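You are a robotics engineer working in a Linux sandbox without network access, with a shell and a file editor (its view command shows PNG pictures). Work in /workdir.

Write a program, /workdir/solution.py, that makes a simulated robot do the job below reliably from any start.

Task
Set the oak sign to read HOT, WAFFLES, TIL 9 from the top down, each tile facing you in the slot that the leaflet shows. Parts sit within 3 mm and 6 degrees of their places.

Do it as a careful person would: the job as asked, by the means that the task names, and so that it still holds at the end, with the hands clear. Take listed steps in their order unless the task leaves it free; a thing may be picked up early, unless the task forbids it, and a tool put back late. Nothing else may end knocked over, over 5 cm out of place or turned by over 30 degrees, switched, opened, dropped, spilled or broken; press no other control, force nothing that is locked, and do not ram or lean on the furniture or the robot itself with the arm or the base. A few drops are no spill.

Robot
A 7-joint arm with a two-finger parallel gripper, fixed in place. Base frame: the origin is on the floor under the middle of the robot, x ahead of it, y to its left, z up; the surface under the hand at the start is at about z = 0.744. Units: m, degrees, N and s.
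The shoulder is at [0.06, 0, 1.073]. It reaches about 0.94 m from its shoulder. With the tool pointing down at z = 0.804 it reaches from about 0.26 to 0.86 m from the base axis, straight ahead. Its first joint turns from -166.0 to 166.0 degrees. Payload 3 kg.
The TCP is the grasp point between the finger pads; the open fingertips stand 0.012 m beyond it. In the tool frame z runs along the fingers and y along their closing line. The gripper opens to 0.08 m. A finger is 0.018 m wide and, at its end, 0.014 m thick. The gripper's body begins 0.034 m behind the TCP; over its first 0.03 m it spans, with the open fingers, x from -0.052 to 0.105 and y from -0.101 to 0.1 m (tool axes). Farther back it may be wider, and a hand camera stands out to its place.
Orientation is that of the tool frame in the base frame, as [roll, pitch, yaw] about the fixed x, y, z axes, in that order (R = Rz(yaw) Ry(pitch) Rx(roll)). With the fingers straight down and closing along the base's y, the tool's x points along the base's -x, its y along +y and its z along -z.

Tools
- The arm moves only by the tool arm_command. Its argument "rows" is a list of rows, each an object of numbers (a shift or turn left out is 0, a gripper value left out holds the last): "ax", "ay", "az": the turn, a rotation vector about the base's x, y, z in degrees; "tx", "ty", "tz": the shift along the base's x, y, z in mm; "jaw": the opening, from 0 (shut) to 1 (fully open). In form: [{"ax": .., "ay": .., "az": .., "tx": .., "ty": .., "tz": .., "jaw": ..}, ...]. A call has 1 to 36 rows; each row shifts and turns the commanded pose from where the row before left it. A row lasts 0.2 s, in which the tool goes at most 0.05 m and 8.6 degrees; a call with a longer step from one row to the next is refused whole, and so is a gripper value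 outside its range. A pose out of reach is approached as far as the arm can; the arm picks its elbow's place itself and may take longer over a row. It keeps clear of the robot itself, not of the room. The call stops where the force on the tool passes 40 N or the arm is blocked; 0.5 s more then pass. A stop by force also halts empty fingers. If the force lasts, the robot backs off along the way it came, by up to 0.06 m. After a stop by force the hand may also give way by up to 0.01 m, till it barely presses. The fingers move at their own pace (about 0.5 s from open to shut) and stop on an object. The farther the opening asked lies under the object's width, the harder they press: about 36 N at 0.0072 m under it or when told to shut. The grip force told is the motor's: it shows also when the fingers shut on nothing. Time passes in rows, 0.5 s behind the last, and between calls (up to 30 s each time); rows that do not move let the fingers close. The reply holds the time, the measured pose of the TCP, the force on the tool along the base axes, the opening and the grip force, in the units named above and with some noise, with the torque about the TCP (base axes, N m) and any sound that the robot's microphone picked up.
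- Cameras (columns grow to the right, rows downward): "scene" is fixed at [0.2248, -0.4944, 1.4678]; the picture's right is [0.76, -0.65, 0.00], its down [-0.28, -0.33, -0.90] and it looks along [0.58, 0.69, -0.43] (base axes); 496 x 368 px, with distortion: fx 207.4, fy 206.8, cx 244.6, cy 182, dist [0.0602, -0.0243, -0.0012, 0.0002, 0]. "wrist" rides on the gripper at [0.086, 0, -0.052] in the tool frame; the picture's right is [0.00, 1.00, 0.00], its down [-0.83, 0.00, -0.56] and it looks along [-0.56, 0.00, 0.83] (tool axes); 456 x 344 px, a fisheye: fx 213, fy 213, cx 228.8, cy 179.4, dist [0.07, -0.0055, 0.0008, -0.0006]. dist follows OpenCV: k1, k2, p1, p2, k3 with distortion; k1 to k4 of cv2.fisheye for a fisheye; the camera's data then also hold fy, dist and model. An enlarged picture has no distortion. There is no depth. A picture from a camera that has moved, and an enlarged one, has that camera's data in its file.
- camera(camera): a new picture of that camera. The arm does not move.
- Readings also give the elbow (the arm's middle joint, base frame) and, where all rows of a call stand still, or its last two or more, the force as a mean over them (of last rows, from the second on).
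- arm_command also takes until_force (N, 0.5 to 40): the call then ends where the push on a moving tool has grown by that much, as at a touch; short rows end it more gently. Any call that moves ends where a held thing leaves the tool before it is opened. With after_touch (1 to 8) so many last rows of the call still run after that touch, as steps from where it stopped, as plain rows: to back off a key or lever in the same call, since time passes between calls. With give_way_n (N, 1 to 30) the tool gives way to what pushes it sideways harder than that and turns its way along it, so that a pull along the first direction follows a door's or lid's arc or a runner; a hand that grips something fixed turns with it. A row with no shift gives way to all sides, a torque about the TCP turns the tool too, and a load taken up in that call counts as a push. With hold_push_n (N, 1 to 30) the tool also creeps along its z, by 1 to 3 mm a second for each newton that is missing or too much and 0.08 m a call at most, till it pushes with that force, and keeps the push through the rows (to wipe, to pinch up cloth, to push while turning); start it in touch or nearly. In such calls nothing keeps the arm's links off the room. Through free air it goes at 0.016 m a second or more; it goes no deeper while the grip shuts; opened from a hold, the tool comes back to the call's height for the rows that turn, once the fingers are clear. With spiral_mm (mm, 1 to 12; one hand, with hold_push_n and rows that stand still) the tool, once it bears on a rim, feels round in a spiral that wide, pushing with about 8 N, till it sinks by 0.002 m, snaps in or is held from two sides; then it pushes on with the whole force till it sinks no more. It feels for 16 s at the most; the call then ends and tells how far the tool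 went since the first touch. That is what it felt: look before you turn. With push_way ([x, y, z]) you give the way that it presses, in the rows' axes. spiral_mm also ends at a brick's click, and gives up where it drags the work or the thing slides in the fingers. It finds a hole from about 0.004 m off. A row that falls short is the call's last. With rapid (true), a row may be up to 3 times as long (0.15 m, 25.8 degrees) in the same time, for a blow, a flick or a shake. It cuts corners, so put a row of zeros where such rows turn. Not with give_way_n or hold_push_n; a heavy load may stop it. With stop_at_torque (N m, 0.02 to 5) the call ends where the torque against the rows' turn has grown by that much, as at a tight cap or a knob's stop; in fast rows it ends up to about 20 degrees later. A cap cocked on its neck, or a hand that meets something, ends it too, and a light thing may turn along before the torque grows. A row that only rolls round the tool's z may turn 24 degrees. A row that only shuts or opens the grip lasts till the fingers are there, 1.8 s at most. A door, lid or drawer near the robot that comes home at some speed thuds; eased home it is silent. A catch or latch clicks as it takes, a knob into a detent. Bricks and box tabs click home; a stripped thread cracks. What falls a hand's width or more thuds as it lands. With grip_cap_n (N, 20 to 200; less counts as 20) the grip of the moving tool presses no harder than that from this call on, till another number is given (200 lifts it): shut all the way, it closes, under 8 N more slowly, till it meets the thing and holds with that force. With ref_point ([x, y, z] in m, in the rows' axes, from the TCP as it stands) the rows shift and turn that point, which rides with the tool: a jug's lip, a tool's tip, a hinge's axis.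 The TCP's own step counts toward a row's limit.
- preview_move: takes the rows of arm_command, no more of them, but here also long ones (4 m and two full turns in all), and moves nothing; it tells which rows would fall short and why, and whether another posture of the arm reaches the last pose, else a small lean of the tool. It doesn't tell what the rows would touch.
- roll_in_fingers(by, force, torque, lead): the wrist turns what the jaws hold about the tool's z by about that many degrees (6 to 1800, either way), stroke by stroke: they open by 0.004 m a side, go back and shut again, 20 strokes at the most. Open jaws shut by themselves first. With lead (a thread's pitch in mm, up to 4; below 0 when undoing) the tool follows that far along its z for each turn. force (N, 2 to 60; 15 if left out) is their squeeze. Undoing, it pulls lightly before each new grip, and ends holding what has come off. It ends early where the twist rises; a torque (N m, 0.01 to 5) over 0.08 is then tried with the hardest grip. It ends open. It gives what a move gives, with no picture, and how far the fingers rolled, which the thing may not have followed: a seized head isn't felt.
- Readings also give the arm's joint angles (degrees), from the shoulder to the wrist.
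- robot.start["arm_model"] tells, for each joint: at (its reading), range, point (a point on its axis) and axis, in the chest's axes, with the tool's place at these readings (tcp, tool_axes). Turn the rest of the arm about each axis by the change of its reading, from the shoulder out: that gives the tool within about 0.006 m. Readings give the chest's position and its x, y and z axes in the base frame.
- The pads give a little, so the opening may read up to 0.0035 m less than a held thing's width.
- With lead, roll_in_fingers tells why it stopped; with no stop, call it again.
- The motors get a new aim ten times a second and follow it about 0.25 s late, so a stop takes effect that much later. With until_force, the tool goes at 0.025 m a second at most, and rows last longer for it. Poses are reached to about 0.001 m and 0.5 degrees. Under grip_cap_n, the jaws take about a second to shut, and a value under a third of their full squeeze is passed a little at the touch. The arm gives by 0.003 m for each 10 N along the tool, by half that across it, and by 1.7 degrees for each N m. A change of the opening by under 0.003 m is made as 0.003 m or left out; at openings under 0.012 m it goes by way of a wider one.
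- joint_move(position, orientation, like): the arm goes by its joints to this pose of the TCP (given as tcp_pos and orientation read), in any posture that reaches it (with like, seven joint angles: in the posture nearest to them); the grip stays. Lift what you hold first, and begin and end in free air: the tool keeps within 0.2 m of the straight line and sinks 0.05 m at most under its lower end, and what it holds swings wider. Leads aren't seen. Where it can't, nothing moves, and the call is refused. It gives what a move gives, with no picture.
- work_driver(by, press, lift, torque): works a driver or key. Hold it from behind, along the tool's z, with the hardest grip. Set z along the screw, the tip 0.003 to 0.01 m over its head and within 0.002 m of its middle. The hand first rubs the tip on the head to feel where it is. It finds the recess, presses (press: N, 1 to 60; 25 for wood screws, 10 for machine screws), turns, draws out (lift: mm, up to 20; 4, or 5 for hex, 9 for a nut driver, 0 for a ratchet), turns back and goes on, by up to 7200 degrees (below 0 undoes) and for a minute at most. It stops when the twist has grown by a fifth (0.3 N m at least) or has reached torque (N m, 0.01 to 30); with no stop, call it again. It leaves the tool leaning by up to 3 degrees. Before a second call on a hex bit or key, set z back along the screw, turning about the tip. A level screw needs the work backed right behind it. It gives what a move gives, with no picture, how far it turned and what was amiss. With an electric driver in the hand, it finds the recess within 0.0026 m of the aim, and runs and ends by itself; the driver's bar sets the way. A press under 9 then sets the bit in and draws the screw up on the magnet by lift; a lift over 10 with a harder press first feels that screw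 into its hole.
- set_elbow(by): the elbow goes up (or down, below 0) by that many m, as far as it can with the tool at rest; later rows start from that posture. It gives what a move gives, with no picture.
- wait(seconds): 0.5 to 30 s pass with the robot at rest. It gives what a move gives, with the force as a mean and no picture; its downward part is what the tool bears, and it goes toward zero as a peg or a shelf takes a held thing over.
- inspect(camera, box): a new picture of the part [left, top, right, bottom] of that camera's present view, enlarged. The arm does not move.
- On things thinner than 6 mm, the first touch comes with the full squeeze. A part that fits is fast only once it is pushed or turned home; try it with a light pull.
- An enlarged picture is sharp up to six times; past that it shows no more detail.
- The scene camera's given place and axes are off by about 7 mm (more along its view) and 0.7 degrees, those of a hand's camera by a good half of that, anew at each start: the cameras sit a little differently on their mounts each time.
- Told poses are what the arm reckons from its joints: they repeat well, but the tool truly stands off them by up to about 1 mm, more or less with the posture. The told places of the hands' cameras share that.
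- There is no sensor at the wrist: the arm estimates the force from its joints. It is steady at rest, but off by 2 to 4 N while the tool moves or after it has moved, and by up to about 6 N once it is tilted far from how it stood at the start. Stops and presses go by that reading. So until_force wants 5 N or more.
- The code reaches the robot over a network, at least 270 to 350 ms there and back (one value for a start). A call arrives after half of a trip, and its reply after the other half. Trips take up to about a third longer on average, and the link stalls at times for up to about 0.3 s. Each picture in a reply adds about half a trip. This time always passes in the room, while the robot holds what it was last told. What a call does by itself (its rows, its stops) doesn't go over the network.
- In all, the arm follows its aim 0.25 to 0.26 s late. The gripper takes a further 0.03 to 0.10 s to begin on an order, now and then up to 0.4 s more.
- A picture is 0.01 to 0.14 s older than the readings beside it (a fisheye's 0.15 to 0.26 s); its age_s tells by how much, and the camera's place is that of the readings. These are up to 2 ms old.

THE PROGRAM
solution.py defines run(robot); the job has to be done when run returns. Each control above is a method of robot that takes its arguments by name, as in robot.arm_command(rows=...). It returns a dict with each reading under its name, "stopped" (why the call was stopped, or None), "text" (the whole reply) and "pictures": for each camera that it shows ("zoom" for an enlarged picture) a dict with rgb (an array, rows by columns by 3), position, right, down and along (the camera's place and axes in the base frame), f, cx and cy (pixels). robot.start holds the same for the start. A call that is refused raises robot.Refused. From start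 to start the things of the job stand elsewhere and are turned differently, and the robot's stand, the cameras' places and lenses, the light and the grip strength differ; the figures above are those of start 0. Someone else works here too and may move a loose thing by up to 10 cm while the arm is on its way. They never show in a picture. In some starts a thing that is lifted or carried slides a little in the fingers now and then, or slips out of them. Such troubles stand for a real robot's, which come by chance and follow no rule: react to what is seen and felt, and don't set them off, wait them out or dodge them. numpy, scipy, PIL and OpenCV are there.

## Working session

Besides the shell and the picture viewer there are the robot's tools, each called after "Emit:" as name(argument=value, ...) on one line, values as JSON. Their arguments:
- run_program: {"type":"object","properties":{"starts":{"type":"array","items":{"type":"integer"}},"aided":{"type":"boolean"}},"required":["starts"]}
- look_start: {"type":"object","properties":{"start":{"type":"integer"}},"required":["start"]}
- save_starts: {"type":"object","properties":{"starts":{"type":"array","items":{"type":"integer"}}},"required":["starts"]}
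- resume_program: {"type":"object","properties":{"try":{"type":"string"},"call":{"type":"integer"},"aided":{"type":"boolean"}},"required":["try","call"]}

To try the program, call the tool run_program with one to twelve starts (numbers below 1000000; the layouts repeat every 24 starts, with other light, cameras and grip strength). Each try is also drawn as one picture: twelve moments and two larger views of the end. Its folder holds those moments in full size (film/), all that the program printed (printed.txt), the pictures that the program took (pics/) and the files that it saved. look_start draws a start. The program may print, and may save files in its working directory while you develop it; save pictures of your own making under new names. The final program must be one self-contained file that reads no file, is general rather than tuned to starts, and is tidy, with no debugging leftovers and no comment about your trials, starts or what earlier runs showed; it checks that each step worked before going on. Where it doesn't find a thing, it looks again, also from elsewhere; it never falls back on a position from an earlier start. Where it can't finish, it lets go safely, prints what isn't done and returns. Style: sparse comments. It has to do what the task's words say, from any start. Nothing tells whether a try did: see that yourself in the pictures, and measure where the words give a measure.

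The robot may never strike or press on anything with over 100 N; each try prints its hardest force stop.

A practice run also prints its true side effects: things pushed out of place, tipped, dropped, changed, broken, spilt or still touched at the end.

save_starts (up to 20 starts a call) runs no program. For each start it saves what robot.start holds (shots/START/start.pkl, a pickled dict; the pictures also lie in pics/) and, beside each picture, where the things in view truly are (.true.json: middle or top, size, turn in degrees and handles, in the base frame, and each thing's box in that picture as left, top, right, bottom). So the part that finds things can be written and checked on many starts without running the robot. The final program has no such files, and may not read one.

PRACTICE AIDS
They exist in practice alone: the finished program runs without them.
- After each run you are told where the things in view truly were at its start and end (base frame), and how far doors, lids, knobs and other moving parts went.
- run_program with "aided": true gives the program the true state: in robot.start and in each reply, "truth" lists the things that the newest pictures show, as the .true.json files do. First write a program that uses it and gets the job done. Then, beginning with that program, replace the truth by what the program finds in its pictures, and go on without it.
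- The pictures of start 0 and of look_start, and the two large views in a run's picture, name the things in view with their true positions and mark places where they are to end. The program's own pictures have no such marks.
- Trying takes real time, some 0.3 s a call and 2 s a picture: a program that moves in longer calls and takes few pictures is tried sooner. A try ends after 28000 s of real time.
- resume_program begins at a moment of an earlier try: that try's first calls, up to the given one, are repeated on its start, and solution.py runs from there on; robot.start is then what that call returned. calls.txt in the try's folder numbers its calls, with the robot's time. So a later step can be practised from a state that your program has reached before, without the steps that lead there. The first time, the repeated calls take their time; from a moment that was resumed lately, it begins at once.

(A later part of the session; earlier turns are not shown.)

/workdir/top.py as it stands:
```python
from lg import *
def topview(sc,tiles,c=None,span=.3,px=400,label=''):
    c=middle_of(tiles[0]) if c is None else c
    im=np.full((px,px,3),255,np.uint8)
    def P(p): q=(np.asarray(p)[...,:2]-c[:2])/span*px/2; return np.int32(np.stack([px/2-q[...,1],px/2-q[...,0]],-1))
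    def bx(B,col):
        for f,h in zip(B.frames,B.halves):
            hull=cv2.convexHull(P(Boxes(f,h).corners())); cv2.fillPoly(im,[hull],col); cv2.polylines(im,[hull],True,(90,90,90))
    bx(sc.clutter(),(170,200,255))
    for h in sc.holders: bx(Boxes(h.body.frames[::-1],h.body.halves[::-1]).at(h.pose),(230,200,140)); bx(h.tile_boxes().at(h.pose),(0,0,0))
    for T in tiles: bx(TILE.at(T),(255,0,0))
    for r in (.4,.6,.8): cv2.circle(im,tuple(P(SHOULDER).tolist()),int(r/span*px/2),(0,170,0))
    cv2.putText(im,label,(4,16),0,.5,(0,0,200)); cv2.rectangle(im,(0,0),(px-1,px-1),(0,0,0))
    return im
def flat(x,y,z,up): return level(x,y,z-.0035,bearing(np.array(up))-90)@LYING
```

```bash
cd /workdir && cat src/c_arm.py src/d_scene.py
```

```text
# ---------------------------------------------------------------- the arm

ROW_KEYS = ("tx", "ty", "tz", "ax", "ay", "az")
ZOOM = 130  # half the side of an enlarged picture, in pixels


def eased(path):
    """Poses along a fine path, a row apart, that start and stop gently."""
    steps = [difference(a, b) for a, b in zip(path, path[1:])]
    lengths = np.cumsum([0] + [max(norm(move) / 0.042, norm(rotation) / 7.7, 1e-9) for move, rotation in steps])
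    rows = np.arange(int(lengths[-1]) + 3)
    paces = np.cumsum(np.minimum(np.minimum(rows, rows[::-1]) + 1, 3))
    places = np.interp(paces[:-1] / paces[-1] * lengths[-1], lengths, range(len(path)))
    return [path[0], *(blend(path[int(k)], path[int(k) + 1], k % 1) for k in places), path[-1]]


class Arm:
    def __init__(self, robot):
        self.robot = robot
        self.note(robot.start)
        self.aim = self.pose
        self.lens = View(robot.start["pictures"]["wrist"], self.pose)
        self.told_mount = self.mount = inv(self.pose) @ self.lens.camera
        self.held = None  # pose of the held tile in the tool's frame
        self.left_at = None  # pose in which a tile was last known to be, once it is out of the hand

    def note(self, reply):
        self.reading, self.opening = reply, reply["width"]
        self.pose = shift(*reply["tcp_pos"]) @ turn("xyz", reply["orientation"])
        self.force = np.array(reply["ft_force"])

    def load(self):
        return Boxes() if self.held is None else TILE.at(self.held)

    def follow(self, path, step=0.045, rest=0, opening=None, **options):
        """Goes straight from pose to pose; False if it was stopped."""
        rows = []
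        for goal in path:
            move, rotation = difference(self.aim, goal)
            count = int(np.ceil(max(norm(move) / step, norm(rotation) / 8, 0.1)))
            rows += [dict(zip(ROW_KEYS, (np.r_[1000 * move, rotation] / count).tolist())) for _ in range(count)]
            self.aim = goal
        rows += [{"tz": 0} for _ in range(rest)]
        if opening is not None:
            rows[0]["jaw"] = opening / FULL_OPENING
        for first in range(0, len(rows), 36):
            self.note(self.robot.arm_command(rows=rows[first:first + 36], **options))
            if self.reading["stopped"]:
                break
        arrived = not self.reading["stopped"]
        self.aim = blend(self.aim, self.pose, 0.3 if arrived and apart(self.aim, self.pose) < 0.003 else 1)
        if self.held is not None and self.opening < 0.003:
            self.left_at, self.held = self.pose @ self.held, None
            raise Trouble("a tile slipped out of the fingers")
        return arrived

    def move(self, path, **options):
        if not self.follow(path, **options):
            raise Trouble(f"the arm was {self.reading['stopped'].split(';')[0]}")

    def rise(self, height):
        """Goes up, at first slowly and straight."""
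        low = [shift(z=z) @ self.aim for z in (0.005, 0.011, 0.018) if z < height]
        self.move([*low, *within_reach(shift(z=height) @ self.aim)])

    def grip(self, opening):
        self.follow([], rest=1, opening=opening)

    def set_down(self, goal):
        """Comes down gently, to the goal or till the held tile touches."""
        for _ in range(2):
            if self.follow([goal], step=0.002, until_force=6):
                break

    def let_go(self, opening, height):
        self.left_at, self.held = self.pose @ self.held, None
        self.grip(min(opening, FULL_OPENING))
        self.rise(height)

    def route(self, goal, obstacles, lowest, opening):
        """The lowest clear way up, round and down to the goal."""
        shape = hand(self.opening) + fingers(opening or self.opening) + self.load().grown(0.006)
        a, b = polar(self.aim), polar(goal)
        for height, inmost in product(np.arange(lowest, lowest + 0.35, 0.015), (1.0, 0.6)):
            ends = np.array([a, b])
            ends[:, 2] = np.maximum(ends[:, 2], height)
            fine = np.linspace(*ends, 81)
            fine[:, 1] -= np.maximum(fine[:, 1] - inmost, 0) * np.sin(np.linspace(0, np.pi, 81))
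            path = within_reach(from_polar(fine))
            if all(clearance(path[::skip], shape, obstacles, leeway=4).min() >= 0.015 for skip in (10, 1)):
                return [*eased(path), goal]
        raise Trouble("there is no clear way for the arm")

    def travel(self, goal, obstacles, lowest, opening=None):
        path = self.route(goal, obstacles, lowest, opening)
        if opening is not None and opening > self.opening + 0.01:
            self.move(path[:1])
        self.move(path, rest=1, opening=opening)

    def raise_elbow(self, in_free_air):
        """Brings the elbow back over the arm if it has drifted to one side."""
        joints = np.array(self.reading["joint angles"])
        if abs(joints[2]) < 35 and norm(self.reading["elbow"] - Posture(self.pose[None]).elbow[0]) < 0.05:
            return
        like = [float(azimuth(self.pose[:3, 3])), *(joints * [0, 1, 0, 1, 0, 1, 1])[1:].tolist()]
        by_joints = partial(self.robot.joint_move, position=self.reading["tcp_pos"],
                            orientation=self.reading["orientation"], like=like)
        for way in [by_joints] * in_free_air + [partial(self.robot.set_elbow, by=0.1)]:
            with suppress(self.robot.Refused):
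                self.note(way())
                break
        self.aim = self.pose

    def look(self, at=None, zoom=ZOOM):
        """A picture from the hand: the whole of it, or enlarged round a point."""
        if at is None:
            view = View(self.robot.camera(camera="wrist")["pictures"]["wrist"])
        else:
            middle = self.lens.pixels(apply(inv(self.pose @ self.mount), at))
            x, y = np.clip(middle, zoom, np.array(self.lens.light.shape[::-1]) - zoom).astype(int).tolist()
            view = View(self.robot.inspect(camera="wrist", box=[x - zoom, y - zoom, x + zoom, y + zoom])["pictures"]["zoom"])
        view.tool, view.opening, view.held = view.camera @ inv(self.told_mount), self.opening, self.load().grown(0.001)
        view.camera = view.tool @ self.mount
        return view


# ---------------------------------------------------------------- finding things

OVERVIEW = 1.13  # a height of the tool that clears everything on the table
ROUGH_TABLE = 0.744
PICK_OPENING = 0.022


class Scene:
    """Where things are, and the looking that it takes to know."""

    def __init__(self, arm):
        self.arm, self.stand, self.racks, self.leaflet = arm, new_stand(), [], None
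        self.table = ROUGH_TABLE
        self.strays = []  # poses of loose tiles that are left for later
        self.on_table = [arm.pose[:3, 3]]  # more points that the table is known to reach under

    @property
    def holders(self):
        return [holder for holder in [self.stand, *self.racks] if holder.pose is not None]

    def table_box(self):
        return Boxes.spanning((-2, 2, -2, 2, 0, self.table))

    def clutter(self):
        leaflet = Boxes() if self.leaflet is None else LEAFLET.at(self.leaflet).grown(0.008)
        return sum(map(TILE.at, self.strays), leaflet)

    def around(self, holder=None):
        """Everything on the table but this holder, with a margin."""
        return sum((other.boxes().at(other.pose).grown(0.004) for other in self.holders if other is not holder),
                   self.clutter())

    def obstacles(self, holder=None, without=None):
        boxes = self.around(holder) + self.table_box()
        return boxes if holder is None else boxes + holder.boxes(without).at(holder.pose)

    def ground(self):
        """What a tile may lie on."""
        return sum((holder.body.at(holder.pose) for holder in self.holders), self.table_box())

    def dark(self):
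        """What a tile cannot be made out against."""
        return sum((holder.tile_boxes().at(holder.pose) for holder in self.holders), self.clutter())

    def inside_table(self, points):
        """How far points lie inside the part of the table that the things on it span."""
        feet = sum((holder.body.at(holder.home) for holder in self.holders), LEAFLET.at(self.leaflet))
        sides = ConvexHull(np.r_[feet.corners(), self.on_table][:, :2]).equations
        return -(points[..., :2] @ sides[:, :2].T + sides[:, 2]).max(-1)

    def go(self, goal, opening=None):
        """Travels to the goal: well above the work when empty, and low with a tile."""
        arm, empty = self.arm, self.arm.held is None
        lowest = min(goal[2, 3], arm.aim[2, 3])
        if empty and apart(goal, arm.aim) > 0.2:
            lowest = max(lowest, self.table + 0.175)
        arm.travel(goal, self.obstacles(), lowest, opening)
        arm.raise_elbow(empty and bool(clearance(goal, hand(arm.opening), self.obstacles())[0] > 0.025))

    def go_over(self, point, height, spin):
        """Takes the hand over a point, as little above the given height as it can."""
        for extra in np.arange(0, 0.3, 0.03):
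            goal = within_reach(from_polar([azimuth(point), max(radius(point), 0.36), height + extra, spin, 0, 0]))[0]
            if clearance(goal, hand(self.arm.opening) + self.arm.load(), self.obstacles())[0] > 0.02:
                break
        self.go(goal)

    def best_fit(self, holder, views, middle, span, height_doubt=0.0005):
        """The pose of a holder near the middle that fits one of the hand's views best, and how sure it is."""
        others = self.around(holder)

        def best_of(guesses):
            fits = [fit_holder(holder, guess, [view], others, height_doubt) for guess, view in product(guesses, views)
                    if view.tool is not None and view.shows(apply(guess, holder.mouths)).mean() > 0.6]
            return max(((fit.share * fit.count / (fit.count + 50), pose) for pose, fit in fits),
                       key=lambda found: found[0], default=(-1.0, guesses[0]))

        _, pose = best_of(likely_places(holder, views, middle, span, others) + [holder.pose] * (holder.pose is not None))
        sure, pose = best_of([pose, *holder.look_alikes(pose)])
        return pose, sure

    def survey(self):
        arm, stand = self.arm, self.stand
        views = [View(arm.robot.start["pictures"]["scene"])]
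        middle = np.array([0.4, 0.1, self.table])
        heading = azimuth(likely_places(stand, [views[0], arm.lens], middle, 0.8)[0][:3, 3])
        for offset in (0, 30, -30, 60, -60, 95, -95):
            for turned, reach, spin in ((-22, 0.55, -180), (22, 0.55, -180), (0, 0.68, -90), (0, 0.68, -10)):
                goal = from_polar([np.clip(heading + offset + turned, -120, 120), reach, OVERVIEW, spin, 0, 0])[0]
                arm.travel(goal, self.obstacles(), OVERVIEW, FULL_OPENING)
                views.append(arm.look())
            if stand.pose is None:
                pose, sure = self.best_fit(stand, views[-4:], middle, 0.8, height_doubt=0.01)
                if sure < 0.75:
                    continue
                stand.pose, self.table = pose, pose[2, 3]
            if not self.find_leaflet(views[-4:]) or not (stand.home is not None or self.calibrate()):
                continue
            for view in views[1:]:
                view.camera = view.tool @ arm.mount
            self.find_leaflet(views[1:])
            while len(self.racks) < 2 and self.find_rack(views):
                pass
            if len(self.racks) == 2:
                self.on_table = np.r_[self.on_table, table_top(views[1:], stand.pose[:3, 3], self.around())]
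                return
        raise Trouble("the stand, the leaflet and both racks were not all found")

    def find_leaflet(self, views):
        middle, span = (self.stand.pose, 0.75) if self.leaflet is None else (self.leaflet, 0.15)
        pose, match = fit_leaflet(views, np.r_[middle[:2, 3], self.table], span)
        if match > 0.7:
            self.leaflet = pose
        return self.leaflet is not None

    def calibrate(self):
        arm, stand = self.arm, self.stand
        views = []
        for spin in (-10, -95, -180):
            self.go_over(stand.pose[:3, 3], self.table + 0.21, spin)
            views.append(arm.look(apply(arm.pose, [0, 0, 0.06]), zoom=138))
        mount, pose, fit = fit_mount(arm.mount, stand, views)
        if fit.share < 0.8:
            stand.pose = None
            return False
        arm.mount, stand.pose, stand.home, self.table = mount, pose, pose, pose[2, 3]
        return True

    def find_rack(self, views):
        rack = new_rack()
        pose, sure = self.best_fit(rack, views, self.stand.pose[:3, 3], 0.65)
        if sure > 0.55:
            rack.pose = rack.home = pose
            self.racks.append(rack)
        return rack in self.racks

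    def check(self, holder, at):
        """Looks at a point of the holder and brings its pose up to date; gives the view if it stood as known."""
        view = self.arm.look(apply(holder.pose, at))
        guess = shift(z=self.table - holder.pose[2, 3]) @ holder.pose
        pose, fit = fit_holder(holder, guess, [view], self.around(holder), 0.0001)
        if fit.share > 0.55 and fit.count > 30 and apart(pose, guess) < 0.006:
            holder.pose = pose
            self.read(holder, view)
            return view
        self.find_again(holder)
        if apart(guess, holder.pose) > 0.03:  # someone else has put it there
            holder.home = holder.pose @ inv(guess) @ holder.home
        return None

    def find_again(self, holder):
        middle = holder.pose[:3, 3]
        views = []
        for spin in (polar(self.arm.aim)[3], -90, -180, 0, -270):
            self.go_over(middle, self.table + (0.33 if views else 0.25), spin)
            views.append(self.arm.look())
            pose, sure = self.best_fit(holder, views, middle, 0.2)
            if sure > (0.65 if len(views) == 1 else 0.55):
                holder.pose = pose
                return
        raise Trouble(f"the {holder.name} was not found again")

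    def read(self, holder, view):
        for (slot, tile), facing in product(holder.tiles.items(), FACINGS):
            tile.note(facing, read_face(view, holder.pose @ holder.seat(slot, facing), self.obstacles(holder, slot)))

    def viewpoint(self, holder, faces, used):
        """A tool pose, unlike those used, that shows as many of the faces (slot, facing) as well as can be."""
        arm = self.arm
        poses = np.array([holder.pose @ holder.seat(*face) for face in faces])
        middle = poses[:, :3, 3].mean(0)
        steps = np.arange(-0.15, 0.16, 0.05)
        grid = np.array(list(product(azimuth(middle) + np.degrees(steps / radius(middle)), radius(middle) + steps,
                                     middle[2] + np.array([0.1, 0.15, 0.21]), range(-270, 1, 45), [0], (0, -25))))
        tools = within_reach(from_polar(grid))
        cameras = tools @ arm.mount
        rays = (poses @ [0, -0.004, 0.036, 1])[:, :3] - cameras[:, None, :3, 3]
        slant = dot(unit(rays), poses[:, :3, 1])
        quality = np.minimum(slant, 0.55) * np.minimum(0.22 / norm(rays, axis=-1), 1)
        quality *= (slant > 0.28) & arm.lens.frames(arm.lens.pixels(rays @ cameras[:, :3, :3]), 45)
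        effort = (abs(grid - polar(arm.aim)) * [0.001, 0.1, 0.1, 0.0004, 0, 0]).sum(1) - 0.003 * grid[:, 5]
        best, most = None, -np.inf
        obstacles, solid = self.obstacles(), self.obstacles(holder)
        corners = np.array([apply(pose, FACE_CORNERS) for pose in poses])
        for k in np.argsort(effort - quality.sum(1)):
            if quality[k].sum() - effort[k] <= most:
                break
            if quality[k].any() and all(apart(tools[k], pose) > 0.04 for pose in used):
                hidden = (solid + (PALM + fingers(PICK_OPENING).grown(0.003)).at(tools[k])).hide(cameras[k, :3, 3], corners)
                gain = quality[k] @ ~hidden.any(1)
                if gain > max(0, most + effort[k]) and clearance(tools[k], hand(PICK_OPENING), obstacles)[0] > 0.015:
                    best, most = tools[k], gain - effort[k]
        return best

    def read_tiles(self, holder, facings=None):
        """Reads the unread tiles that can be seen. Unless told, takes them to face the same way as the others."""
        used = []
        for _ in range(6):
            sides = facings or {tile.facing for tile in holder.tiles.values() if tile.letter != "?"} or FACINGS
            holder.tiles = {slot: tile for slot, tile in holder.tiles.items()
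                            if tile.letter != "?" or not all(map(tile.is_blank, sides))}
            faces = [(slot, side) for (slot, tile), side in product(holder.tiles.items(), sides)
                     if tile.letter == "?" and not tile.is_blank(side)]
            goal = self.viewpoint(holder, faces, used) if faces else None
            if goal is None:
                break
            self.go(goal, PICK_OPENING)
            if self.check(holder, holder.mouths[[slot for slot, _ in faces]].mean(0) + [0, 0, 0.02]):
                used.append(goal)

    def stands_in(self, holder, slot, views):
        """Whether a tile stands all the way down in this slot: by the height of its letter, else by its outline."""
        seats = [holder.pose @ holder.seat(slot, facing) for facing in FACINGS]
        matches = [max(max(read_face(view, seat @ shift(z=height), self.obstacles(holder, slot)).values(), default=0)
                       for view, seat in product(views, seats)) for height in (-0.001, 0.0065, 0.0135)]
        if max(matches) > 0.75:
            return np.argmax(matches) == 0
        dark = sum((other.tile_boxes(slot if other is holder else None).at(other.pose) for other in self.holders), Boxes())
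        pose, fit = fit_tile(seats[0], views, [0.0005, 0.0003, 0.0003, 0.7, 1.5, 1], self.ground().grown(0.001) + dark,
                             dark, shift(z=0.006), (4, 3, 2))
        return fit.share > 0.55 and is_seated(pose, seats[0])

    def unseated(self, holder, faces):
        """Looks at tiles from the front, each given as (slot, facing); gives those that do not stand in their slots."""
        doubts, used = dict.fromkeys(faces, 0), []
        for _ in range(len(faces) + 2):
            faces = [face for face, count in doubts.items() if count < 2]
            goal = self.viewpoint(holder, faces, used) if faces else None
            if goal is None:
                break
            self.go(goal, PICK_OPENING)
            view = self.check(holder, holder.mouths[[slot for slot, _ in faces]].mean(0) + [0, 0, 0.02])
            if view is None:
                continue
            used.append(goal)
            for slot, facing in faces:
                if shows_face(view, holder.pose @ holder.seat(slot, facing), self.obstacles(holder, slot)):
                    doubts[slot, facing] += 1
                    if self.stands_in(holder, slot, [view]):
                        del doubts[slot, facing]
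        return [slot for (slot, _), count in doubts.items() if count]

    def views_of(self, spot, count, avoid=()):
        """Looks at a spot from places as far apart as can be."""
        arm = self.arm
        steps = np.arange(-0.12, 0.13, 0.06)
        grid = np.array(list(product(azimuth(spot) + np.degrees(steps / radius(spot)), radius(spot) + steps,
                                     spot[2] + np.array([0.1, 0.15, 0.2, 0.28]), range(-270, 1, 45), [0], [0])))
        tools = within_reach(from_polar(grid))
        cameras = tools @ arm.mount
        rays = spot - cameras[:, :3, 3]
        framed = norm(arm.lens.pixels((rays[:, None] @ cameras[:, :3, :3])[:, 0]) - arm.lens.pixels(np.array([0, -0.15, 1])), axis=1) < 75
        usable = np.flatnonzero(framed)[clearance(tools[framed], hand(FULL_OPENING), self.obstacles()) > 0.015]
        patch, solid = square(0.02, 0.02).reshape(-1, 3) + spot, self.ground() + self.dark()
        patch[:, 2] = np.maximum(spot[2], self.ground().top(patch) + 0.007)
        worth = np.array([1 - solid.hide(cameras[k, :3, 3], patch).mean() - 2 * norm(rays[k]) for k in usable])
        views, ways = [], [unit(spot - view.eye) for view in avoid]
        for _ in range(count * (len(usable) > 0)):
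            fresh = np.min([np.full(len(usable), 0.7)] + [norm(unit(rays[usable]) - way, axis=1) for way in ways], axis=0)
            k = usable[np.argmax(worth + fresh - 0.0005 * abs(grid[usable, 3] - polar(arm.aim)[3]))]
            self.go(tools[k], FULL_OPENING)
            views.append(arm.look(spot))
            ways.append(unit(rays[k]))
        return views

    def spots_near(self, near):
        """Looks round, ever more widely, and gives the spots where a loose tile may lie."""
        views, last = [], polar(self.arm.aim)[3]
        for aside, inward, span in ((0, 0, 0.25), (14, 0.1, 0.45), (-14, 0.1, 0.45), (0, 0.25, 0.45)):
            over = from_polar([azimuth(near) + aside, radius(near) - inward, 0, 0, 0, 0])[0, :3, 3]
            for last in sorted((-220, -120, -20), key=lambda spin: abs(spin - last)):
                self.go_over(over, self.table + 0.3, last)
                views.append(self.arm.look())
            for holder in self.holders:
                pose, fit = fit_holder(holder, holder.pose, views[-3:], self.around(holder), 0.0001)
                if fit.share > 0.6 and fit.count > 200 and apart(pose, holder.pose) > 0.002:
                    holder.pose = pose
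            yield from dark_spots(views, near, span, self.ground(), self.dark())

    def empty_slots(self, near):
        return [(holder, slot) for holder in self.holders for slot, mouth in enumerate(apply(holder.pose, holder.mouths))
                if slot not in holder.tiles and norm((mouth - near)[:2]) < 0.04]

    def find_loose_tile(self, last_known):
        """The pose of a tile that is in none of the known places, or None."""
        near = middle_of(last_known)
        self.strays = [pose for pose in self.strays if pose is not last_known]
        was_down = TILE.gap(last_known[None], self.ground())[0] < 0.01
        tried, likeliest, most = [], None, 0.5
        for spot in chain([near] * int(was_down), self.spots_near(near)):
            earlier = [view for other, views in tried if norm(spot - other) < 0.03 for view in views]
            views = self.views_of(spot, 3, earlier) if len(earlier) <= 3 and 0.3 < radius(spot) < 1.0 else []
            if not views:
                continue
            tried.append((spot, views))
            pose, match = find_tile(views + earlier, spot, self.ground(), self.dark(), last_known)
            for holder, slot in self.empty_slots(spot):
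                if match < 0.73 and self.stands_in(holder, slot, views):
                    return holder.pose @ holder.seat(slot)
            if match > (0.6 if spot is near else 0.7):
                return pose
            if match > most:
                likeliest, most = pose, match
        return likeliest
```

```bash
cd /workdir && cat t15.py t16.py; python t15.py 23 1001
```

```text
from top import *
import sys,re
def stuck(run,s):
    L=load(run,s); txt=open(f'runs/{run:03d}_start{s}/out.txt').read().split('\n'); out=[]; last=None
    for l in txt:
        m=re.match(r'\[(\d+)\] find_tile LOOSE \[(.*?)\] normal \[(.*?)\] up \[(.*?)\]',l)
        if m:
            c,nm,up=[np.array(m.group(k).split(),float) for k in (2,3,4)]; T=np.eye(4); T[:3,:3]=Rotation.from_matrix(np.c_[np.cross(nm,up)/100,nm/10,up/10]).as_matrix(); T[:3,3]=c/1000; last=(int(m.group(1)),T@shift(z=-.0295))
        if 'loose_grasp LOOSE None' in l:
            sc=scene(L[last[0]]); out.append((s,last[0],sc,last[1]))
    return out
if __name__=='__main__':
    run=int(sys.argv[1]); C=[]
    for s in map(int,sys.argv[2:]):
        prev=None
        for c in stuck(run,s):
            key=(sum(len(h.tiles) for h in c[2].racks),tuple(np.round(c[2].stand.pose[:2,3],2)),tuple(np.round(c[3][:2,3]*20)))
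            if key!=prev: C.append(c)
            prev=key
    for c in C: c[2].arm=None
    pickle.dump(C,open('stuck.pkl','wb'))
    mont([topview(sc,[T],span=.3,px=300,label=f'{i}: {s} {n} r={radius(middle_of(T)):.2f} z={(middle_of(T)[2]-sc.table)*1e3:.0f}') for i,(s,n,sc,T) in enumerate(C)][:24],6,'a.png'); print(len(C))
from lg import *
for i,(s,n,sc,T) in enumerate(pickle.load(open('stuck.pkl','rb'))):
    pl=Planner(sc); t=time.time(); o=[i,s,n,'grasp',pl.loose_grasp(T,[],0) is not None,'drag',pl.drag(T,[]) is not None]
    sc.strays=[T]
    for op,h in product((FULL_OPENING,DRAG_OPENING),sc.holders[::-1]):
        r=pl.slide_away(h,T,op)
        if r:
            o+=[h.name,np.round(norm((r[2]-h.pose)[:2,3])*1e3),np.round(difference(h.pose,r[2])[1][2])]; h.pose=r[2]; sc.strays=[]; o+=['then',pl.loose_grasp(T,[],0) is not None,pl.drag(T,[]) is not None]; break
    print(*o,f'{time.time()-t:.0f}s')
3
```

```bash
cd /workdir && cat src/b_vision.py
```

```text
# ---------------------------------------------------------------- pictures

class View:
    """A picture and its camera."""

    def __init__(self, picture, tool=None, opening=FULL_OPENING):
        self.picture, self.tool, self.opening = picture, tool, opening
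        self.camera = shift(*picture["position"])
        axes = np.c_[picture["right"], picture["down"], picture["along"]]
        self.camera[:3, :3] = Rotation.from_matrix(axes).as_matrix()
        self.rgb = cv2.GaussianBlur(np.asarray(picture["rgb"], np.float32), (0, 0), 0.7)
        red, green, blue = np.moveaxis(self.rgb, 2, 0)
        self.light = 0.5 * red + 0.4 * green + 0.1 * blue
        self.yellow = np.minimum(red, green) - blue
        self.held = Boxes()

    @property
    def eye(self):
        return self.camera[:3, 3]

    def pixels(self, points):
        """Where points, given in the camera's frame, lie in the picture."""
        p = self.picture
        ahead = points[..., 2:] > 0.02
        ray = points[..., :2] / np.where(ahead, points[..., 2:], 1)
        r = np.maximum(norm(ray, axis=-1, keepdims=True), 1e-9)
        if p.get("model") == "fisheye":
            angle = np.arctan(r)
            ray = ray / r * angle * np.polyval([*p["dist"][::-1], 1], angle ** 2)
        elif "dist" in p:
            ray = ray * np.polyval([p["dist"][1], p["dist"][0], 1], np.minimum(r, 1.7) ** 2)
        return np.where(ahead, ray * [p["f"], p.get("fy", p["f"])] + [p["cx"] - 0.5, p["cy"] - 0.5], -99.0)

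    def project(self, points):
        return self.pixels(apply(inv(self.camera), points))

    def frames(self, pixels, border=3):
        size = np.array(self.light.shape[::-1])
        inside = ((pixels >= border) & (pixels < size - 1 - border)).all(-1)
        if self.picture.get("model") == "fisheye":
            inside &= norm(pixels - size / 2, axis=-1) < 0.5 * size[0]
        return inside

    def hand(self):
        return Boxes() if self.tool is None else (PALM + fingers(self.opening).grown(0.001) + self.held).at(self.tool)

    def shows(self, points, others=Boxes()):
        shown = self.frames(self.project(points))
        shown[shown] = ~(self.hand() + others).hide(self.eye, points[shown])
        return shown

    def wood(self):
        """1 on wood, 0 off it, and undecided on what is as dark as a tile."""
        tint = self.yellow / (self.light + 15)
        middle = np.median(self.light)
        wood = np.clip((tint - np.median(tint[(self.light > middle) & (tint < 0.15)]) - 0.08) / 0.08, 0, 1)
        return np.where(self.light < 0.45 * middle, np.maximum(wood, 0.5), wood)

    def shade(self, table):
        """How light the picture is against the given points of the table's top; wood counts as light."""
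        table = self.project(table)
        light, yellow = (np.median(sample(image, table) if len(table) else image) for image in (self.light, self.yellow))
        shade = self.light / light
        return np.float32(np.minimum(shade + 3 * np.maximum((self.yellow - shade * yellow) / light - 0.1, 0), 1))

    def contrast(self):
        shade = np.log(self.light + 15)
        return np.clip(shade - cv2.GaussianBlur(shade, (0, 0), 14), -0.25, 0.25)


def sample(image, pixels):
    return map_coordinates(image, [pixels[..., 1], pixels[..., 0]], order=1, mode="nearest")


def sweep(views, feature, layers, middle, span, yaws, others=Boxes(), step=0.007):
    """Best places on the table for a pattern, given as (height, points, weights) for each layer."""
    rim = int(max(norm(points, axis=1).max() for _, points, _ in layers) / step) + 2
    half = int(span / step)
    ground = square(step * (half + rim), step) + middle
    images = [feature(view) for view in views]
    maps = []
    for height, _, _ in layers:
        points = ground + [0, 0, height]
        total, seen = 0.0, 0.3
        for view, image in zip(views, images):
            shown = view.shows(points[::2, ::2], others).repeat(2, 0).repeat(2, 1)[:len(ground), :len(ground)]
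            total, seen = total + shown * sample(image, view.project(points)), seen + shown
        maps.append(np.float32(total / seen))
    scores = np.zeros((len(yaws), 2 * half + 1, 2 * half + 1), np.float32)
    for score, yaw in zip(scores, yaws):
        for image, (_, points, weights) in zip(maps, layers):
            cells = np.rint(points @ turn("z", yaw)[:2, :2].T / step).astype(int) + rim
            for (i, j), weight in zip(cells, np.float32(weights)):
                score += weight * image[i:i + len(score), j:j + len(score)]
    places = []
    for _ in range(6):
        k, i, j = np.unravel_index(scores.argmax(), scores.shape)
        places.append(level(*ground[i + rim, j + rim], yaws[k]))
        scores[abs(wrap(yaws - yaws[k])) < 14, max(i - 4, 0):i + 5, max(j - 4, 0):j + 5] = -np.inf
    return places


def likely_places(holder, views, middle, span, others=Boxes()):
    layers = []
    for frame, half in zip(holder.body.frames, holder.body.halves):
        grid = np.mgrid[-0.2:0.2:0.01, -0.2:0.2:0.01].reshape(2, -1).T + 0.005
        beyond = (abs(grid) - half[:2]).max(1)
        inner, ring = (beyond < -0.002) & (beyond > -0.035), (beyond > 0.002) & (beyond < 0.023)
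        weights = inner / inner.sum() - ring / ring.sum()
        layers.append((2 * half[2] - 0.005, grid[inner | ring] + frame[:2, 3], weights[inner | ring]))
    return sweep(views, View.wood, layers, middle, span, np.arange(0, holder.symmetry, 4.0), others)


def table_top(views, middle, things):
    """Points round the middle that have the table's colour from all sides."""
    points = square(0.5, 0.0125) + middle
    near = norm(points - middle, axis=-1)
    votes = np.zeros(near.shape)
    for view in views:
        shown = view.shows(points, things.grown(0.008)) & (near < 0.5)
        colour = np.stack([sample(np.log(view.rgb[..., k] + 10), view.project(points)) for k in (0, 2)], -1)
        if (shown & (near < 0.25)).sum() > 100:
            colour -= np.median(colour[shown & (near < 0.25)], axis=0)
            votes += shown * np.where((np.ptp(colour, axis=-1) < 0.06) & (abs(colour[..., 0]) < 0.3), 1, -2)
    return points[cv2.erode(np.uint8(votes > 1), np.ones((5, 5))) > 0]


# ---------------------------------------------------------------- fitting edges
# An edge point is a row: place (3), tangent (3), way to the brighter side (3), and how it is told:
# 0 by light, 1 by colour, 0.5 by both.

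def edge(a, b, brighter, by_colour=0, spacing=0.004):
    a, b = np.asarray(a, float), np.asarray(b, float)
    count = max(3, int(norm(b - a) / spacing))
    points = a + np.linspace(0, 1, count + 2)[1:-1, None] * (b - a)
    return np.c_[points, np.tile([*unit(b - a), *brighter, by_colour], (count, 1))]


def outline(boxes, eye, wooden=False, spacing=0.004):
    """Silhouette of the boxes; those that are not wooden are dark and have rounded edges."""
    rounding = 0.0 if wooden else 0.001
    edges = [np.zeros((0, 10))]
    for frame, half, seen_from in zip(boxes.frames, boxes.halves - rounding, boxes.local(eye)):
        for k, side_i, side_j in product(range(3), (-1, 1), (-1, 1)):
            i, j = (k + 1) % 3, (k + 2) % 3
            if (side_i * seen_from[i] > half[i]) == (side_j * seen_from[j] > half[j]):
                continue
            corner = side_i * half[i] * frame[:3, i] + side_j * half[j] * frame[:3, j]
            out = unit(np.cross(frame[:3, k], frame[:3, 3] + corner - eye))
            out *= np.sign(out @ corner)
            middle, along = frame[:3, 3] + corner + rounding * out, half[k] * frame[:3, k]
            edges.append(edge(middle - along, middle + along, -out if wooden else out, wooden, spacing))
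    return np.concatenate(edges)


def slot_edges(mouths):
    x, y = SLOT_HALF
    one = np.concatenate([e for s in (-1, 1) for e in (edge((-x, s * y, 0), (x, s * y, 0), (0, s, 0)),
                                                      edge((s * x, -y, 0), (s * x, y, 0), (s, 0, 0)))])
    return np.concatenate([one[:0]] + [one + np.r_[mouth, np.zeros(7)] for mouth in mouths])


def against_backdrop(edges, eye, boxes, side):
    """The edge points that have none of the boxes before or behind them on one side."""
    beside = edges[:, :3] + side * 0.0012 * edges[:, 6:9]
    return edges[~boxes.hide(eye, eye + 5 * (beside - eye))]


def holder_edges(holder, pose, view, others):
    eye = apply(inv(pose), view.eye)
    tiles = holder.tile_boxes()
    rim = against_backdrop(outline(holder.body, eye, wooden=True, spacing=0.007), eye, holder.body, -1)
    empty = [mouth for slot, mouth in enumerate(holder.mouths) if slot not in holder.tiles]
    wooden = np.r_[rim, slot_edges(empty)]
    dark = against_backdrop(outline(tiles, eye), eye, tiles, 1)
    edges = np.r_[wooden[~tiles.grown(0.001).hide(eye, wooden[:, :3])], dark[~holder.body.grown(0.0015).hide(eye, dark[:, :3])]]
    return edges[view.shows(apply(pose, edges[:, :3]), others + holder.body.grown(-0.0005).at(pose))]


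def find_edges(view, relative, edges, reach):
    """For each edge point: the matching pixel within reach along its normal, the normal, and whether there is one."""
    points = edges[:, :3]
    pixels = view.pixels(apply(relative, points))
    normal = unit(view.pixels(apply(relative, points + 1e-4 * edges[:, 3:6])) - pixels)[:, ::-1] * [-1, 1]
    normal *= np.sign(dot(view.pixels(apply(relative, points + 1e-4 * edges[:, 6:9])) - pixels, normal))[:, None]
    steps = np.arange(-reach - 1.5, reach + 1.6, 0.5)
    line = pixels[:, None] + steps[:, None] * normal[:, None]
    light = sample(view.light, line)
    profile = (edges[:, 9:] < 1) * light + (edges[:, 9:] > 0) * 1.5 * sample(view.yellow, line)
    slope = profile[:, 4:] - profile[:, :-4]
    strength = (slope / (light[:, 2:-2] + 20))[:, 1:-1]
    peak = (slope[:, 1:-1] >= slope[:, :-2]) & (slope[:, 1:-1] > slope[:, 2:]) & (strength > 0.07)
    merit = peak * np.sqrt(abs(strength)) * np.exp(-0.7 * (steps[3:-3] / reach) ** 2)
    rows, best = np.arange(len(edges)), merit.argmax(1)
    before, at, after = (slope[rows, best + k] for k in range(3))
    offset = steps[3:-3][best] + 0.25 * np.clip((after - before) / np.maximum(2 * at - before - after, 1e-6), -1, 1)
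    return pixels + offset[:, None] * normal, normal, peak.any(1)


@dataclass
class Fit:
    values: np.ndarray
    share: float  # of the expected edge points, those that were found in place
    count: int


def fit_edges(parts, spread, reaches, start=None):
    """Adjusts values until the parts, each (view, edges(values), pose in the camera(values)), match their pictures."""
    spread = np.array(spread, float)
    values = np.zeros(len(spread)) if start is None else np.array(start, float)
    for stage, reach in enumerate(reaches):
        if stage % 2 == 0:
            edges = [edges_at(values) for _, edges_at, _ in parts]
        found = [find_edges(view, place(values), e, reach) for (view, _, place), e in zip(parts, edges)]
        exists = np.concatenate([f[2] for f in found])
        trust = exists * np.where(np.concatenate(edges)[:, 9] == 1, 1.0 if reach > 4 else 0.3, 1.0)

        def misses(v):
            return np.concatenate([dot(view.pixels(apply(place(v), e[:, :3])) - pixels, normal)
                                   for (view, _, place), e, (pixels, normal, _) in zip(parts, edges, found)])

        miss = misses(values)
        slopes = np.stack([(misses(values + 1e-3 * d) - miss) / 1e-3 for d in np.diag(spread)], axis=1)
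        change = np.zeros(len(spread))
        for scale in reach * np.array([1, 0.5, 0.3, 0.2, 0.2]):
            weighted = slopes.T * (trust / (1 + ((miss + slopes @ change) / scale) ** 2))
            firmness = weighted @ slopes + np.eye(len(spread))
            change = -np.linalg.solve(firmness, weighted @ miss + values / spread)
        values = values + change * spread
    good = exists & (abs(misses(values)) < 1.2)
    return Fit(values, good.sum() / max(len(good), 1), good.sum())


def fit_holder(holder, guess, views, others=Boxes(), height_doubt=0.001, reaches=(10, 7, 5, 3, 2)):
    def part(view):
        return (view, lambda v: holder_edges(holder, guess @ level(*v), view, others),
                lambda v: inv(view.camera) @ guess @ level(*v))

    fit = fit_edges([part(view) for view in views], (0.02, 0.02, height_doubt, 10), reaches)
    return guess @ level(*fit.values), fit


def pad_edges(opening):
    y = opening / 2
    one = np.concatenate([edge((0.00875, y + 0.002, 0.0098), (0.00875, y + 0.007, 0.0098), (0, 0, 1), spacing=0.0004),
                          edge((0.00875, y + 0.0095, -0.004), (0.00875, y + 0.0095, 0.008), (0, 1, 0), spacing=0.0004),
                          edge((0.007, y + 0.0086, -0.0053), (-0.007, y + 0.0086, -0.0053), (0, 1, 0), spacing=0.0004),
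                          edge((-0.00875, y + 0.0015, -0.0053), (-0.00875, y + 0.007, -0.0053), (0, 0, -1), spacing=0.0004)])
    return np.r_[one, one * [1, -1, 1, 1, -1, 1, 1, -1, 1, 1]]


def fit_mount(mount, stand, views):
    """Finds how the camera sits on the hand, from the finger pads and the stand as the views show them."""
    def seated(v):
        return mount @ shift(*v[:3]) @ turn("xyz", np.r_[v, 0, 0, 0][3:6])

    def pads(view):
        return view, lambda v: pad_edges(view.opening), lambda v: inv(seated(v))

    def slots(view):
        return (view, lambda v: holder_edges(stand, pose, view, Boxes()),
                lambda v: inv(view.tool @ seated(v)) @ pose @ level(*v[6:]))

    tries = [fit_edges([pads(view) for view in views], [0.005] * 3, (10, 6, 3, 2), start)
             for start in product((-0.005, 0, 0.005), (-0.005, 0, 0.005), (-0.004, 0.004))]
    mount = seated(max(tries, key=lambda fit: fit.share).values)
    for view in views:
        view.camera = view.tool @ mount
    pose, _ = fit_holder(stand, stand.pose, views, height_doubt=0.02)
    fit = fit_edges([part(view) for view in views for part in (pads, slots)],
                    [0.003] * 3 + [0.5] * 3 + [0.01] * 3 + [3], (5, 3, 2, 2))
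    return seated(fit.values), pose @ level(*fit.values[6:]), fit


# ---------------------------------------------------------------- a loose tile

CONTOUR = [(0.0188, 0, TILE_HEIGHT), (0.0188, 0, TAB), (0.013, 0, TAB), (0.013, 0, 0)]
CONTOUR = np.r_[CONTOUR, np.multiply(CONTOUR[::-1], [-1, 1, 1])] - TILE_MIDDLE[:3, 3]
RIM = np.array([(a + (k + 0.5) / count * (b - a), (b - a) / count)  # place and length of each piece
                for a, b, count in zip(CONTOUR, np.roll(CONTOUR, -1, 0), (5, 1, 1, 3, 1, 1, 5, 4)) for k in range(count)])


def fit_tile(guess, views, spread, solid=Boxes(), dark=Boxes(), pivot=TILE_MIDDLE, reaches=(8, 5, 3, 2)):
    """Fits a tile's outline where nothing solid hides it and nothing dark stands behind it."""
    def pose(v):
        return guess @ pivot @ shift(*v[:3]) @ turn("xyz", v[3:]) @ inv(pivot)

    def edges(view, v):
        eye = apply(inv(pose(v)), view.eye)
        rim = against_backdrop(outline(TILE, eye, spacing=0.001), eye, TILE + dark.at(inv(pose(v))), 1)
        rim[:, 9] = 0.5
        return rim[view.shows(apply(pose(v), rim[:, :3]), solid)]

    fit = fit_edges([(view, partial(edges, view), lambda v, view=view: inv(view.camera) @ pose(v)) for view in views],
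                    spread, reaches)
    return pose(fit.values), fit


def fit_slip(guess, view, may_turn):
    """The pose of a tile held by its faces, from the ends of the plain side that it turns to the camera; or None."""
    x = 0.0188 * np.sign(apply(inv(guess), view.eye)[0])
    heights = np.arange(-0.025, 0.08, 0.00025)
    strip = np.stack(np.broadcast_arrays(x, np.linspace(-0.002, 0.002, 15)[:, None], heights), -1)
    light = np.log(sample(view.light, view.project(apply(guess, strip))).mean(0) + 10)
    ridge = gaussian_filter1d(light, 1.3) - gaussian_filter1d(light, 5)
    marks = heights[(ridge > 0.035) & (ridge >= np.roll(ridge, 1)) & (ridge > np.roll(ridge, -1))]
    ends = np.r_[marks[marks > 0.034][:1], marks[marks < 0.034][-1:]]
    if len(ends) < 2:
        return None
    seen = view.project(apply(guess, [(x, 0, z) for z in ends]))
    pivot = shift(*apply(inv(guess) @ view.tool, [0, 0, 0.005]))

    def pose(v):
        return guess @ pivot @ turn("y", v[1] * may_turn) @ shift(z=v[0] / 1000) @ inv(pivot)

    def misses(v):
        return (view.project(apply(pose(v), [(x, 0, TILE_HEIGHT), (x, 0, TAB)])) - seen)[:1 + may_turn, 1]

    return pose(least_squares(misses, [0.1, 0.1], bounds=(-30, 30)).x)


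def bare_table(view, middle, ground, dark):
    points = square(0.25, 0.015).reshape(-1, 3) + [*middle[:2], ground.top(np.zeros(3)) + 0.004]
    return points[view.shows(points, ground.grown(0.003) + dark)]


def dark_spots(views, middle, span, ground, dark):
    """Spots just over the ground that look dark from all sides for no known reason, the likeliest first."""
    points = square(span, 0.004) + middle
    points[..., 2] = ground.top(points)
    points = points[:, :, None] + np.outer(np.arange(0.005, 0.05, 0.008), [0, 0, 1])
    looks = []
    for view in views:
        shade = cv2.morphologyEx(view.shade(bare_table(view, middle, ground, dark)), cv2.MORPH_OPEN, np.ones((7, 7)))
        backdrop = cv2.morphologyEx(shade, cv2.MORPH_CLOSE, np.ones((45, 45)))
        pixels = view.project(points)
        looks.append(sample(np.clip((0.7 * backdrop - shade) / 0.1, -1, 1), pixels) * view.frames(pixels))
    some = (np.array(looks) > 0).sum(0) > 1
    total, seen = 0.0, 1.0
    for view, look in zip(views, looks):
        telling = view.shows(points[some], ground) & np.isinf(dark.grown(0.002).first_hit(view.eye, points[some]))
        total, seen = total + telling * look[some], seen + telling
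    darkness = np.zeros(some.shape, np.float32)
    darkness[some] = np.maximum(total / seen - 0.3, 0)
    darkness = darkness.sum(2)
    score = cv2.GaussianBlur(darkness, (0, 0), 3) - 1.5 * cv2.GaussianBlur(darkness, (0, 0), 12)
    score /= 1 + (norm((points[:, :, 0] - middle)[..., :2], axis=-1) / 0.15) ** 2
    spots = []
    while len(spots) < 5 and score.max() > 0.05:
        spots.append(points[np.unravel_index(score.argmax(), score.shape)][1])
        score[norm((points[:, :, 0] - spots[-1])[..., :2], axis=-1) < 0.05] = 0
    return spots


def outline_matcher(view, spot, ground, dark):
    """A function that tells how much of the outlines of tiles round the spot runs along edges, and how much could."""
    distance, ahead = norm(spot - view.eye), unit(spot - view.eye)
    frame = shift(*view.eye)
    across = unit(np.cross(view.camera[:3, 1], ahead))
    frame[:3, :3] = np.c_[across, np.cross(ahead, across), ahead]
    patch = apply(frame, square(0.09, 0.0005) + [0, 0, distance])
    image = np.log(sample(view.light + np.maximum(view.yellow, 0), view.project(patch)) + 20)
    slope = np.stack(np.gradient(cv2.GaussianBlur(image, (0, 0), 0.8) - cv2.GaussianBlur(image, (0, 0), 3)), -1)
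    ways = np.rint(bearing(slope) / 22.5)[..., None] - np.arange(16)
    edges = np.float32(np.clip(norm(slope, axis=-1) / 0.03 - 0.3, 0, 1)[..., None] * np.where(ways % 16 == 0, 1, 0.6 * ((ways + 1) % 16 < 3)))
    patch = patch[::2, ::2]
    telling = view.shows(patch) & np.isinf(dark.grown(0.0015).first_hit(view.eye, patch))
    edges = cv2.dilate(edges, np.ones((2, 2)))[::2, ::2] * telling[..., None]
    depth = np.where(telling, distance * ground.first_hit(view.eye, patch) + 0.004, 0)
    near_edges = {reach: cv2.GaussianBlur(cv2.dilate(edges, np.ones((reach, reach))), (0, 0), 0.4 + reach / 5) for reach in (3, 5, 9)}

    def match(poses, reach):
        poses = np.float32(inv(frame) @ poses)
        places, pieces = np.float32(RIM.transpose(1, 0, 2))[:, None] @ poses[:, :3, :3].transpose(0, 2, 1)
        places += poses[:, None, :3, 3]
        back = poses[:, None, :3, 1]
        out = np.cross(pieces, places) * np.sign(dot(back, poses[:, None, :3, 3]))[..., None]
        places += 0.0028 * back * np.sign(dot(out, back))[..., None]
        cells = tuple(np.moveaxis(np.clip(1000 * distance * places[..., :2] / places[..., 2:] + 90.5, 0, 180).astype(int), -1, 0))
        lengths = norm(out, axis=-1) / distance * (places[..., 2] < depth[cells])
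        return dot(lengths, near_edges[reach][(*cells, np.rint(bearing(out) / 22.5).astype(int))]), lengths.sum(1)

    return match


def random_rests(spot, ground, random, count=6000):
    """Poses of a tile's middle round the spot: flat, on an edge, leaning, and anyhow."""
    def quarters():
        return 90 * random.integers(0, 4, count)

    def anyhow():
        return random.uniform(0, 360, count)

    kinds = [(quarters(), quarters()), (anyhow(), np.zeros(count)), (quarters(), anyhow()), (anyhow(), anyhow())]
    poses = shifts(spot + random.normal(0, 0.014, (4 * count, 3)))
    poses[:, :3, :3] = Rotation.from_euler("yxz", np.concatenate([np.c_[(*kind, anyhow())] for kind in kinds]), degrees=True).as_matrix()
    points = np.r_[CONTOUR, CONTOUR / 3] @ poses[:, :3, :3].transpose(0, 2, 1) + poses[:, None, :3, 3]
    heights = ground.top(square(0.12, 0.002) + spot)
    cells = np.clip(500 * (points - spot)[..., :2] + 60.5, 0, 120).astype(int)
    poses[:, 2, 3] += (heights[cells[..., 0], cells[..., 1]] - points[..., 2]).max(1) + abs(poses[:, 2, 1]) * TILE_THICK / 2
    return poses


def find_tile(views, spot, ground, dark, expected):
    """The pose, however it lies or leans, of a tile near the spot, and how well its outline matches."""
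    matchers = [outline_matcher(view, spot, ground, dark) for view in views]
    random = np.random.default_rng(0)

    def scores(poses, reach):
        found, shown = np.sum([match(poses, reach) for match in matchers], axis=0)
        return found / (shown + 0.02 * len(views))

    def merits(poses, reach):
        return scores(poses, reach) + 30 * np.minimum(TILE_BODY.gap(poses @ inv(TILE_MIDDLE), ground) + 0.003, 0)

    def shaken(poses, size):
        change = shifts(random.normal(0, size, (len(poses), 3)))
        change[:, :3, :3] = Rotation.from_rotvec(random.normal(0, 45 * size, (len(poses), 3))).as_matrix()
        return poses @ change

    def best_fit(guesses):
        fits = [fit_tile(guess, views, [0.004] * 3 + [8] * 3, solid, dark) for guess in guesses]
        return max(fits, key=lambda found: found[1].share * found[1].count / (found[1].count + 30))

    poses = random_rests(spot, ground, random)
    for reach, count, sizes in ((9, 250, (4, 3, 2.5, 2)), (5, 60, (2, 1.5, 1.5, 1, 1)), (3, 20, (1, 0.7, 0.7, 0.5)), (3, 6, ())):
        poses = poses[np.argsort(-scores(poses, reach))[:count]]
        for size in sizes:
            family = np.concatenate([poses, shaken(np.tile(poses, (24, 1, 1)), size / 1000)])
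            poses = family.reshape(25, -1, 4, 4)[merits(family, reach).reshape(25, -1).argmax(0), range(count)]
    solid = ground.grown(-0.002)
    pose, _ = best_fit([*poses @ inv(TILE_MIDDLE), expected])
    pose, fit = best_fit([pose, *(pose @ shift(z=TILE_HEIGHT + z) @ turn("y", 180) for z in (0, TAB / 2, TAB))])
    resting = aligned(pose, 2)
    gap = TILE.at(resting).bottom() - ground.top(middle_of(pose))
    if abs(pose[2, :3]).max() > 0.995 and abs(gap) < 0.003:
        up = abs(resting[2, :3]) > 0.5
        spread = np.r_[np.where(up, 1e-5, 0.002), np.where(up, 3, 0.01)]
        pose, fit = fit_tile(shift(z=-gap) @ resting, views, spread, solid, dark, reaches=(4, 3, 2))
    return pose, (fit.share * (fit.count > 80) + merits(pose[None] @ TILE_MIDDLE, 3)[0]) / 2


# ---------------------------------------------------------------- print: the leaflet and the letters

def leaflet_print():
    """Points on the sheet and how light they are."""
    sheet = np.ones((298, 420), np.float32)
    patches = [(0.7, -66, 66, 139, 180), (0.7, 72, 193, 159, 208), (0.65, -190, -75, 28, 82), (0.55, -195, -17, 275, 293),
               (0.55, 71, 198, 121, 135), (0.65, -198, -72, 120, 138), (0.6, -93, 80, 246, 267), (0.75, 85, 198, 256, 268),
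               (0.3, -32, 35, 190, 217), (0.3, 82, 182, 197, 217), (0.4, -174, -100, 50, 68), (0.2, 76, 199, 34, 89),
               (0.2, -189, -132, 168, 220), (0.2, -132, -76, 161, 214), (0.2, -54, 3, 43, 97), (0.2, 3, 60, 36, 91)]
    for shade, left, right, bottom, top in patches:
        sheet[bottom:top, 210 + left:210 + right] = shade
    rows, columns = np.mgrid[9:298:14, 7:420:14]
    points = np.stack([columns - 210, rows, 0 * rows], -1) / 1000
    return apply(SHEET, points), cv2.GaussianBlur(sheet, (0, 0), 3)[rows, columns]


def correlation(a, b):
    a, b = a - a.mean(), b - b.mean()
    return (a * b).sum() / max(norm(a) * norm(b), 1e-9)


def fit_leaflet(views, middle, span):
    """The leaflet's pose and how well its print matches in the best view."""
    points, shades = leaflet_print()
    layers = [(row[0, 2], row[:, :2], shade - shades.mean()) for row, shade in zip(points, shades)]
    points, shades = points.reshape(-1, 3), shades.ravel()
    images = [np.log(cv2.GaussianBlur(view.light, (0, 0), 1.5) + 15) for view in views]
    best = None, 0.0
    for guess in sweep(views, View.contrast, layers, middle, span, np.arange(0, 360, 5.0), step=0.01):
        usable = []
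        for view, image in zip(views, images):
            shown = view.shows(apply(guess, points))
            if shown.mean() > 0.45 and unit(apply(inv(guess @ SHEET @ shift(y=0.15)), view.eye))[2] > 0.2:
                usable.append((view, image, shown))

        def matches(v):
            placed = apply(guess @ level(v[0] / 100, v[1] / 100, 0, 2 * v[2]), points)
            return np.array([correlation(sample(image, view.project(placed[shown])), shades[shown])
                             for view, image, shown in usable])

        if usable:
            v = minimize(lambda v: -(matches(v) ** 3).sum(), np.zeros(3), method="Nelder-Mead",
                         options={"initial_simplex": np.r_[np.eye(3), -np.ones((1, 3)) / 2], "xatol": 0.03, "fatol": 0.01}).x
            if matches(v).max() > best[1]:
                best = guess @ level(v[0] / 100, v[1] / 100, 0, 2 * v[2]), matches(v).max()
    return best


def draw_glyphs():
    """Each character as a picture of two pixels to the millimetre, from strokes about its middle."""
    def arc(x, y, rx, ry, start, end):
        angles = np.radians(np.linspace(start, end, 20))
        return list(zip(x + rx * np.cos(angles), y + ry * np.sin(angles)))

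    six = [arc(0, -6, 7, 7, 0, 360), [(-7, -5), (-5, 4), (3, 13.5)]]
    strokes = {
        "A": [[(-12, -15), (0, 14), (12, -15)], [(-7, -6), (7, -6)]],
        "E": [[(8, 13), (-6, 13), (-6, -13), (8, -13)], [(-6, 0), (7, 0)]],
        "F": [[(7, 13), (-6, 13), (-6, -15)], [(-6, 0), (6, 0)]],
        "H": [[(-10, -15), (-10, 15)], [(10, -15), (10, 15)], [(-10, 0), (10, 0)]],
        "I": [[(0, -15), (0, 15)]],
        "L": [[(-6, 15), (-6, -13), (8, -13)]],
        "M": [[(-12, -15), (-12, 15), (0, -2), (12, 15), (12, -15)]],
        "O": [arc(0, 0, 13, 13, 0, 360)],
        "P": [[(-7, -15), (-7, 13)] + arc(1, 6.5, 6.5, 6.5, 90, -90) + [(-7, 0)]],
        "S": [arc(0.5, 7, 7, 6, 40, 240) + arc(-0.5, -7, 7, 6, 60, -145)],
        "T": [[(-11, 13), (11, 13)], [(0, 13), (0, -15)]],
        "W": [[(-13, 15), (-6.5, -12), (0, 13), (6.5, -12), (13, 15)]],
        "6": six,
        "9": [[(-x, -y) for x, y in line] for line in six],
    }
    glyphs = {}
    for letter, lines in strokes.items():
        image = np.zeros((76, 64), np.uint8)
        cv2.polylines(image, [np.int32(np.array(line) * [2, -2] + [32, 38]) for line in lines], False, 255, 9)
        image[:7] = image[-7:] = 0
        glyphs[letter] = cv2.GaussianBlur(np.float32(image), (0, 0), 1.8)
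    return glyphs


GLYPHS = draw_glyphs()
FACE = np.stack(np.meshgrid(np.arange(-38, 38) / 2000, [-TILE_THICK / 2], 0.036 - np.arange(-45, 45) / 2000), -1)[0].transpose(1, 0, 2)
FACE_CORNERS = np.array([(x, -0.0045, z) for x in (-0.013, 0, 0.013) for z in (0.022, 0.05)])


def shows_face(view, pose, others):
    turned_to_eye = unit(apply(inv(pose), view.eye) - FACE.mean((0, 1)))[1] < -0.25
    return turned_to_eye and view.shows(apply(pose, FACE_CORNERS), others).all()


def read_face(view, pose, others):
    """How much the front of a tile at this pose looks like each character; empty if it is not in sight."""
    if not shows_face(view, pose, others):
        return {}
    face = sample(view.light - np.maximum(view.yellow, 0), view.project(apply(pose, FACE)))
    dark, bright = np.percentile(face[14:-14, 10:-10], (20, 92))
    printed = np.clip((bright + 10) / (dark + 10) - 1, 0, 0.5) / 0.5
    return {letter: printed * cv2.matchTemplate(np.float32(face), glyph, cv2.TM_CCOEFF_NORMED).max()
            for letter, glyph in GLYPHS.items()}
```

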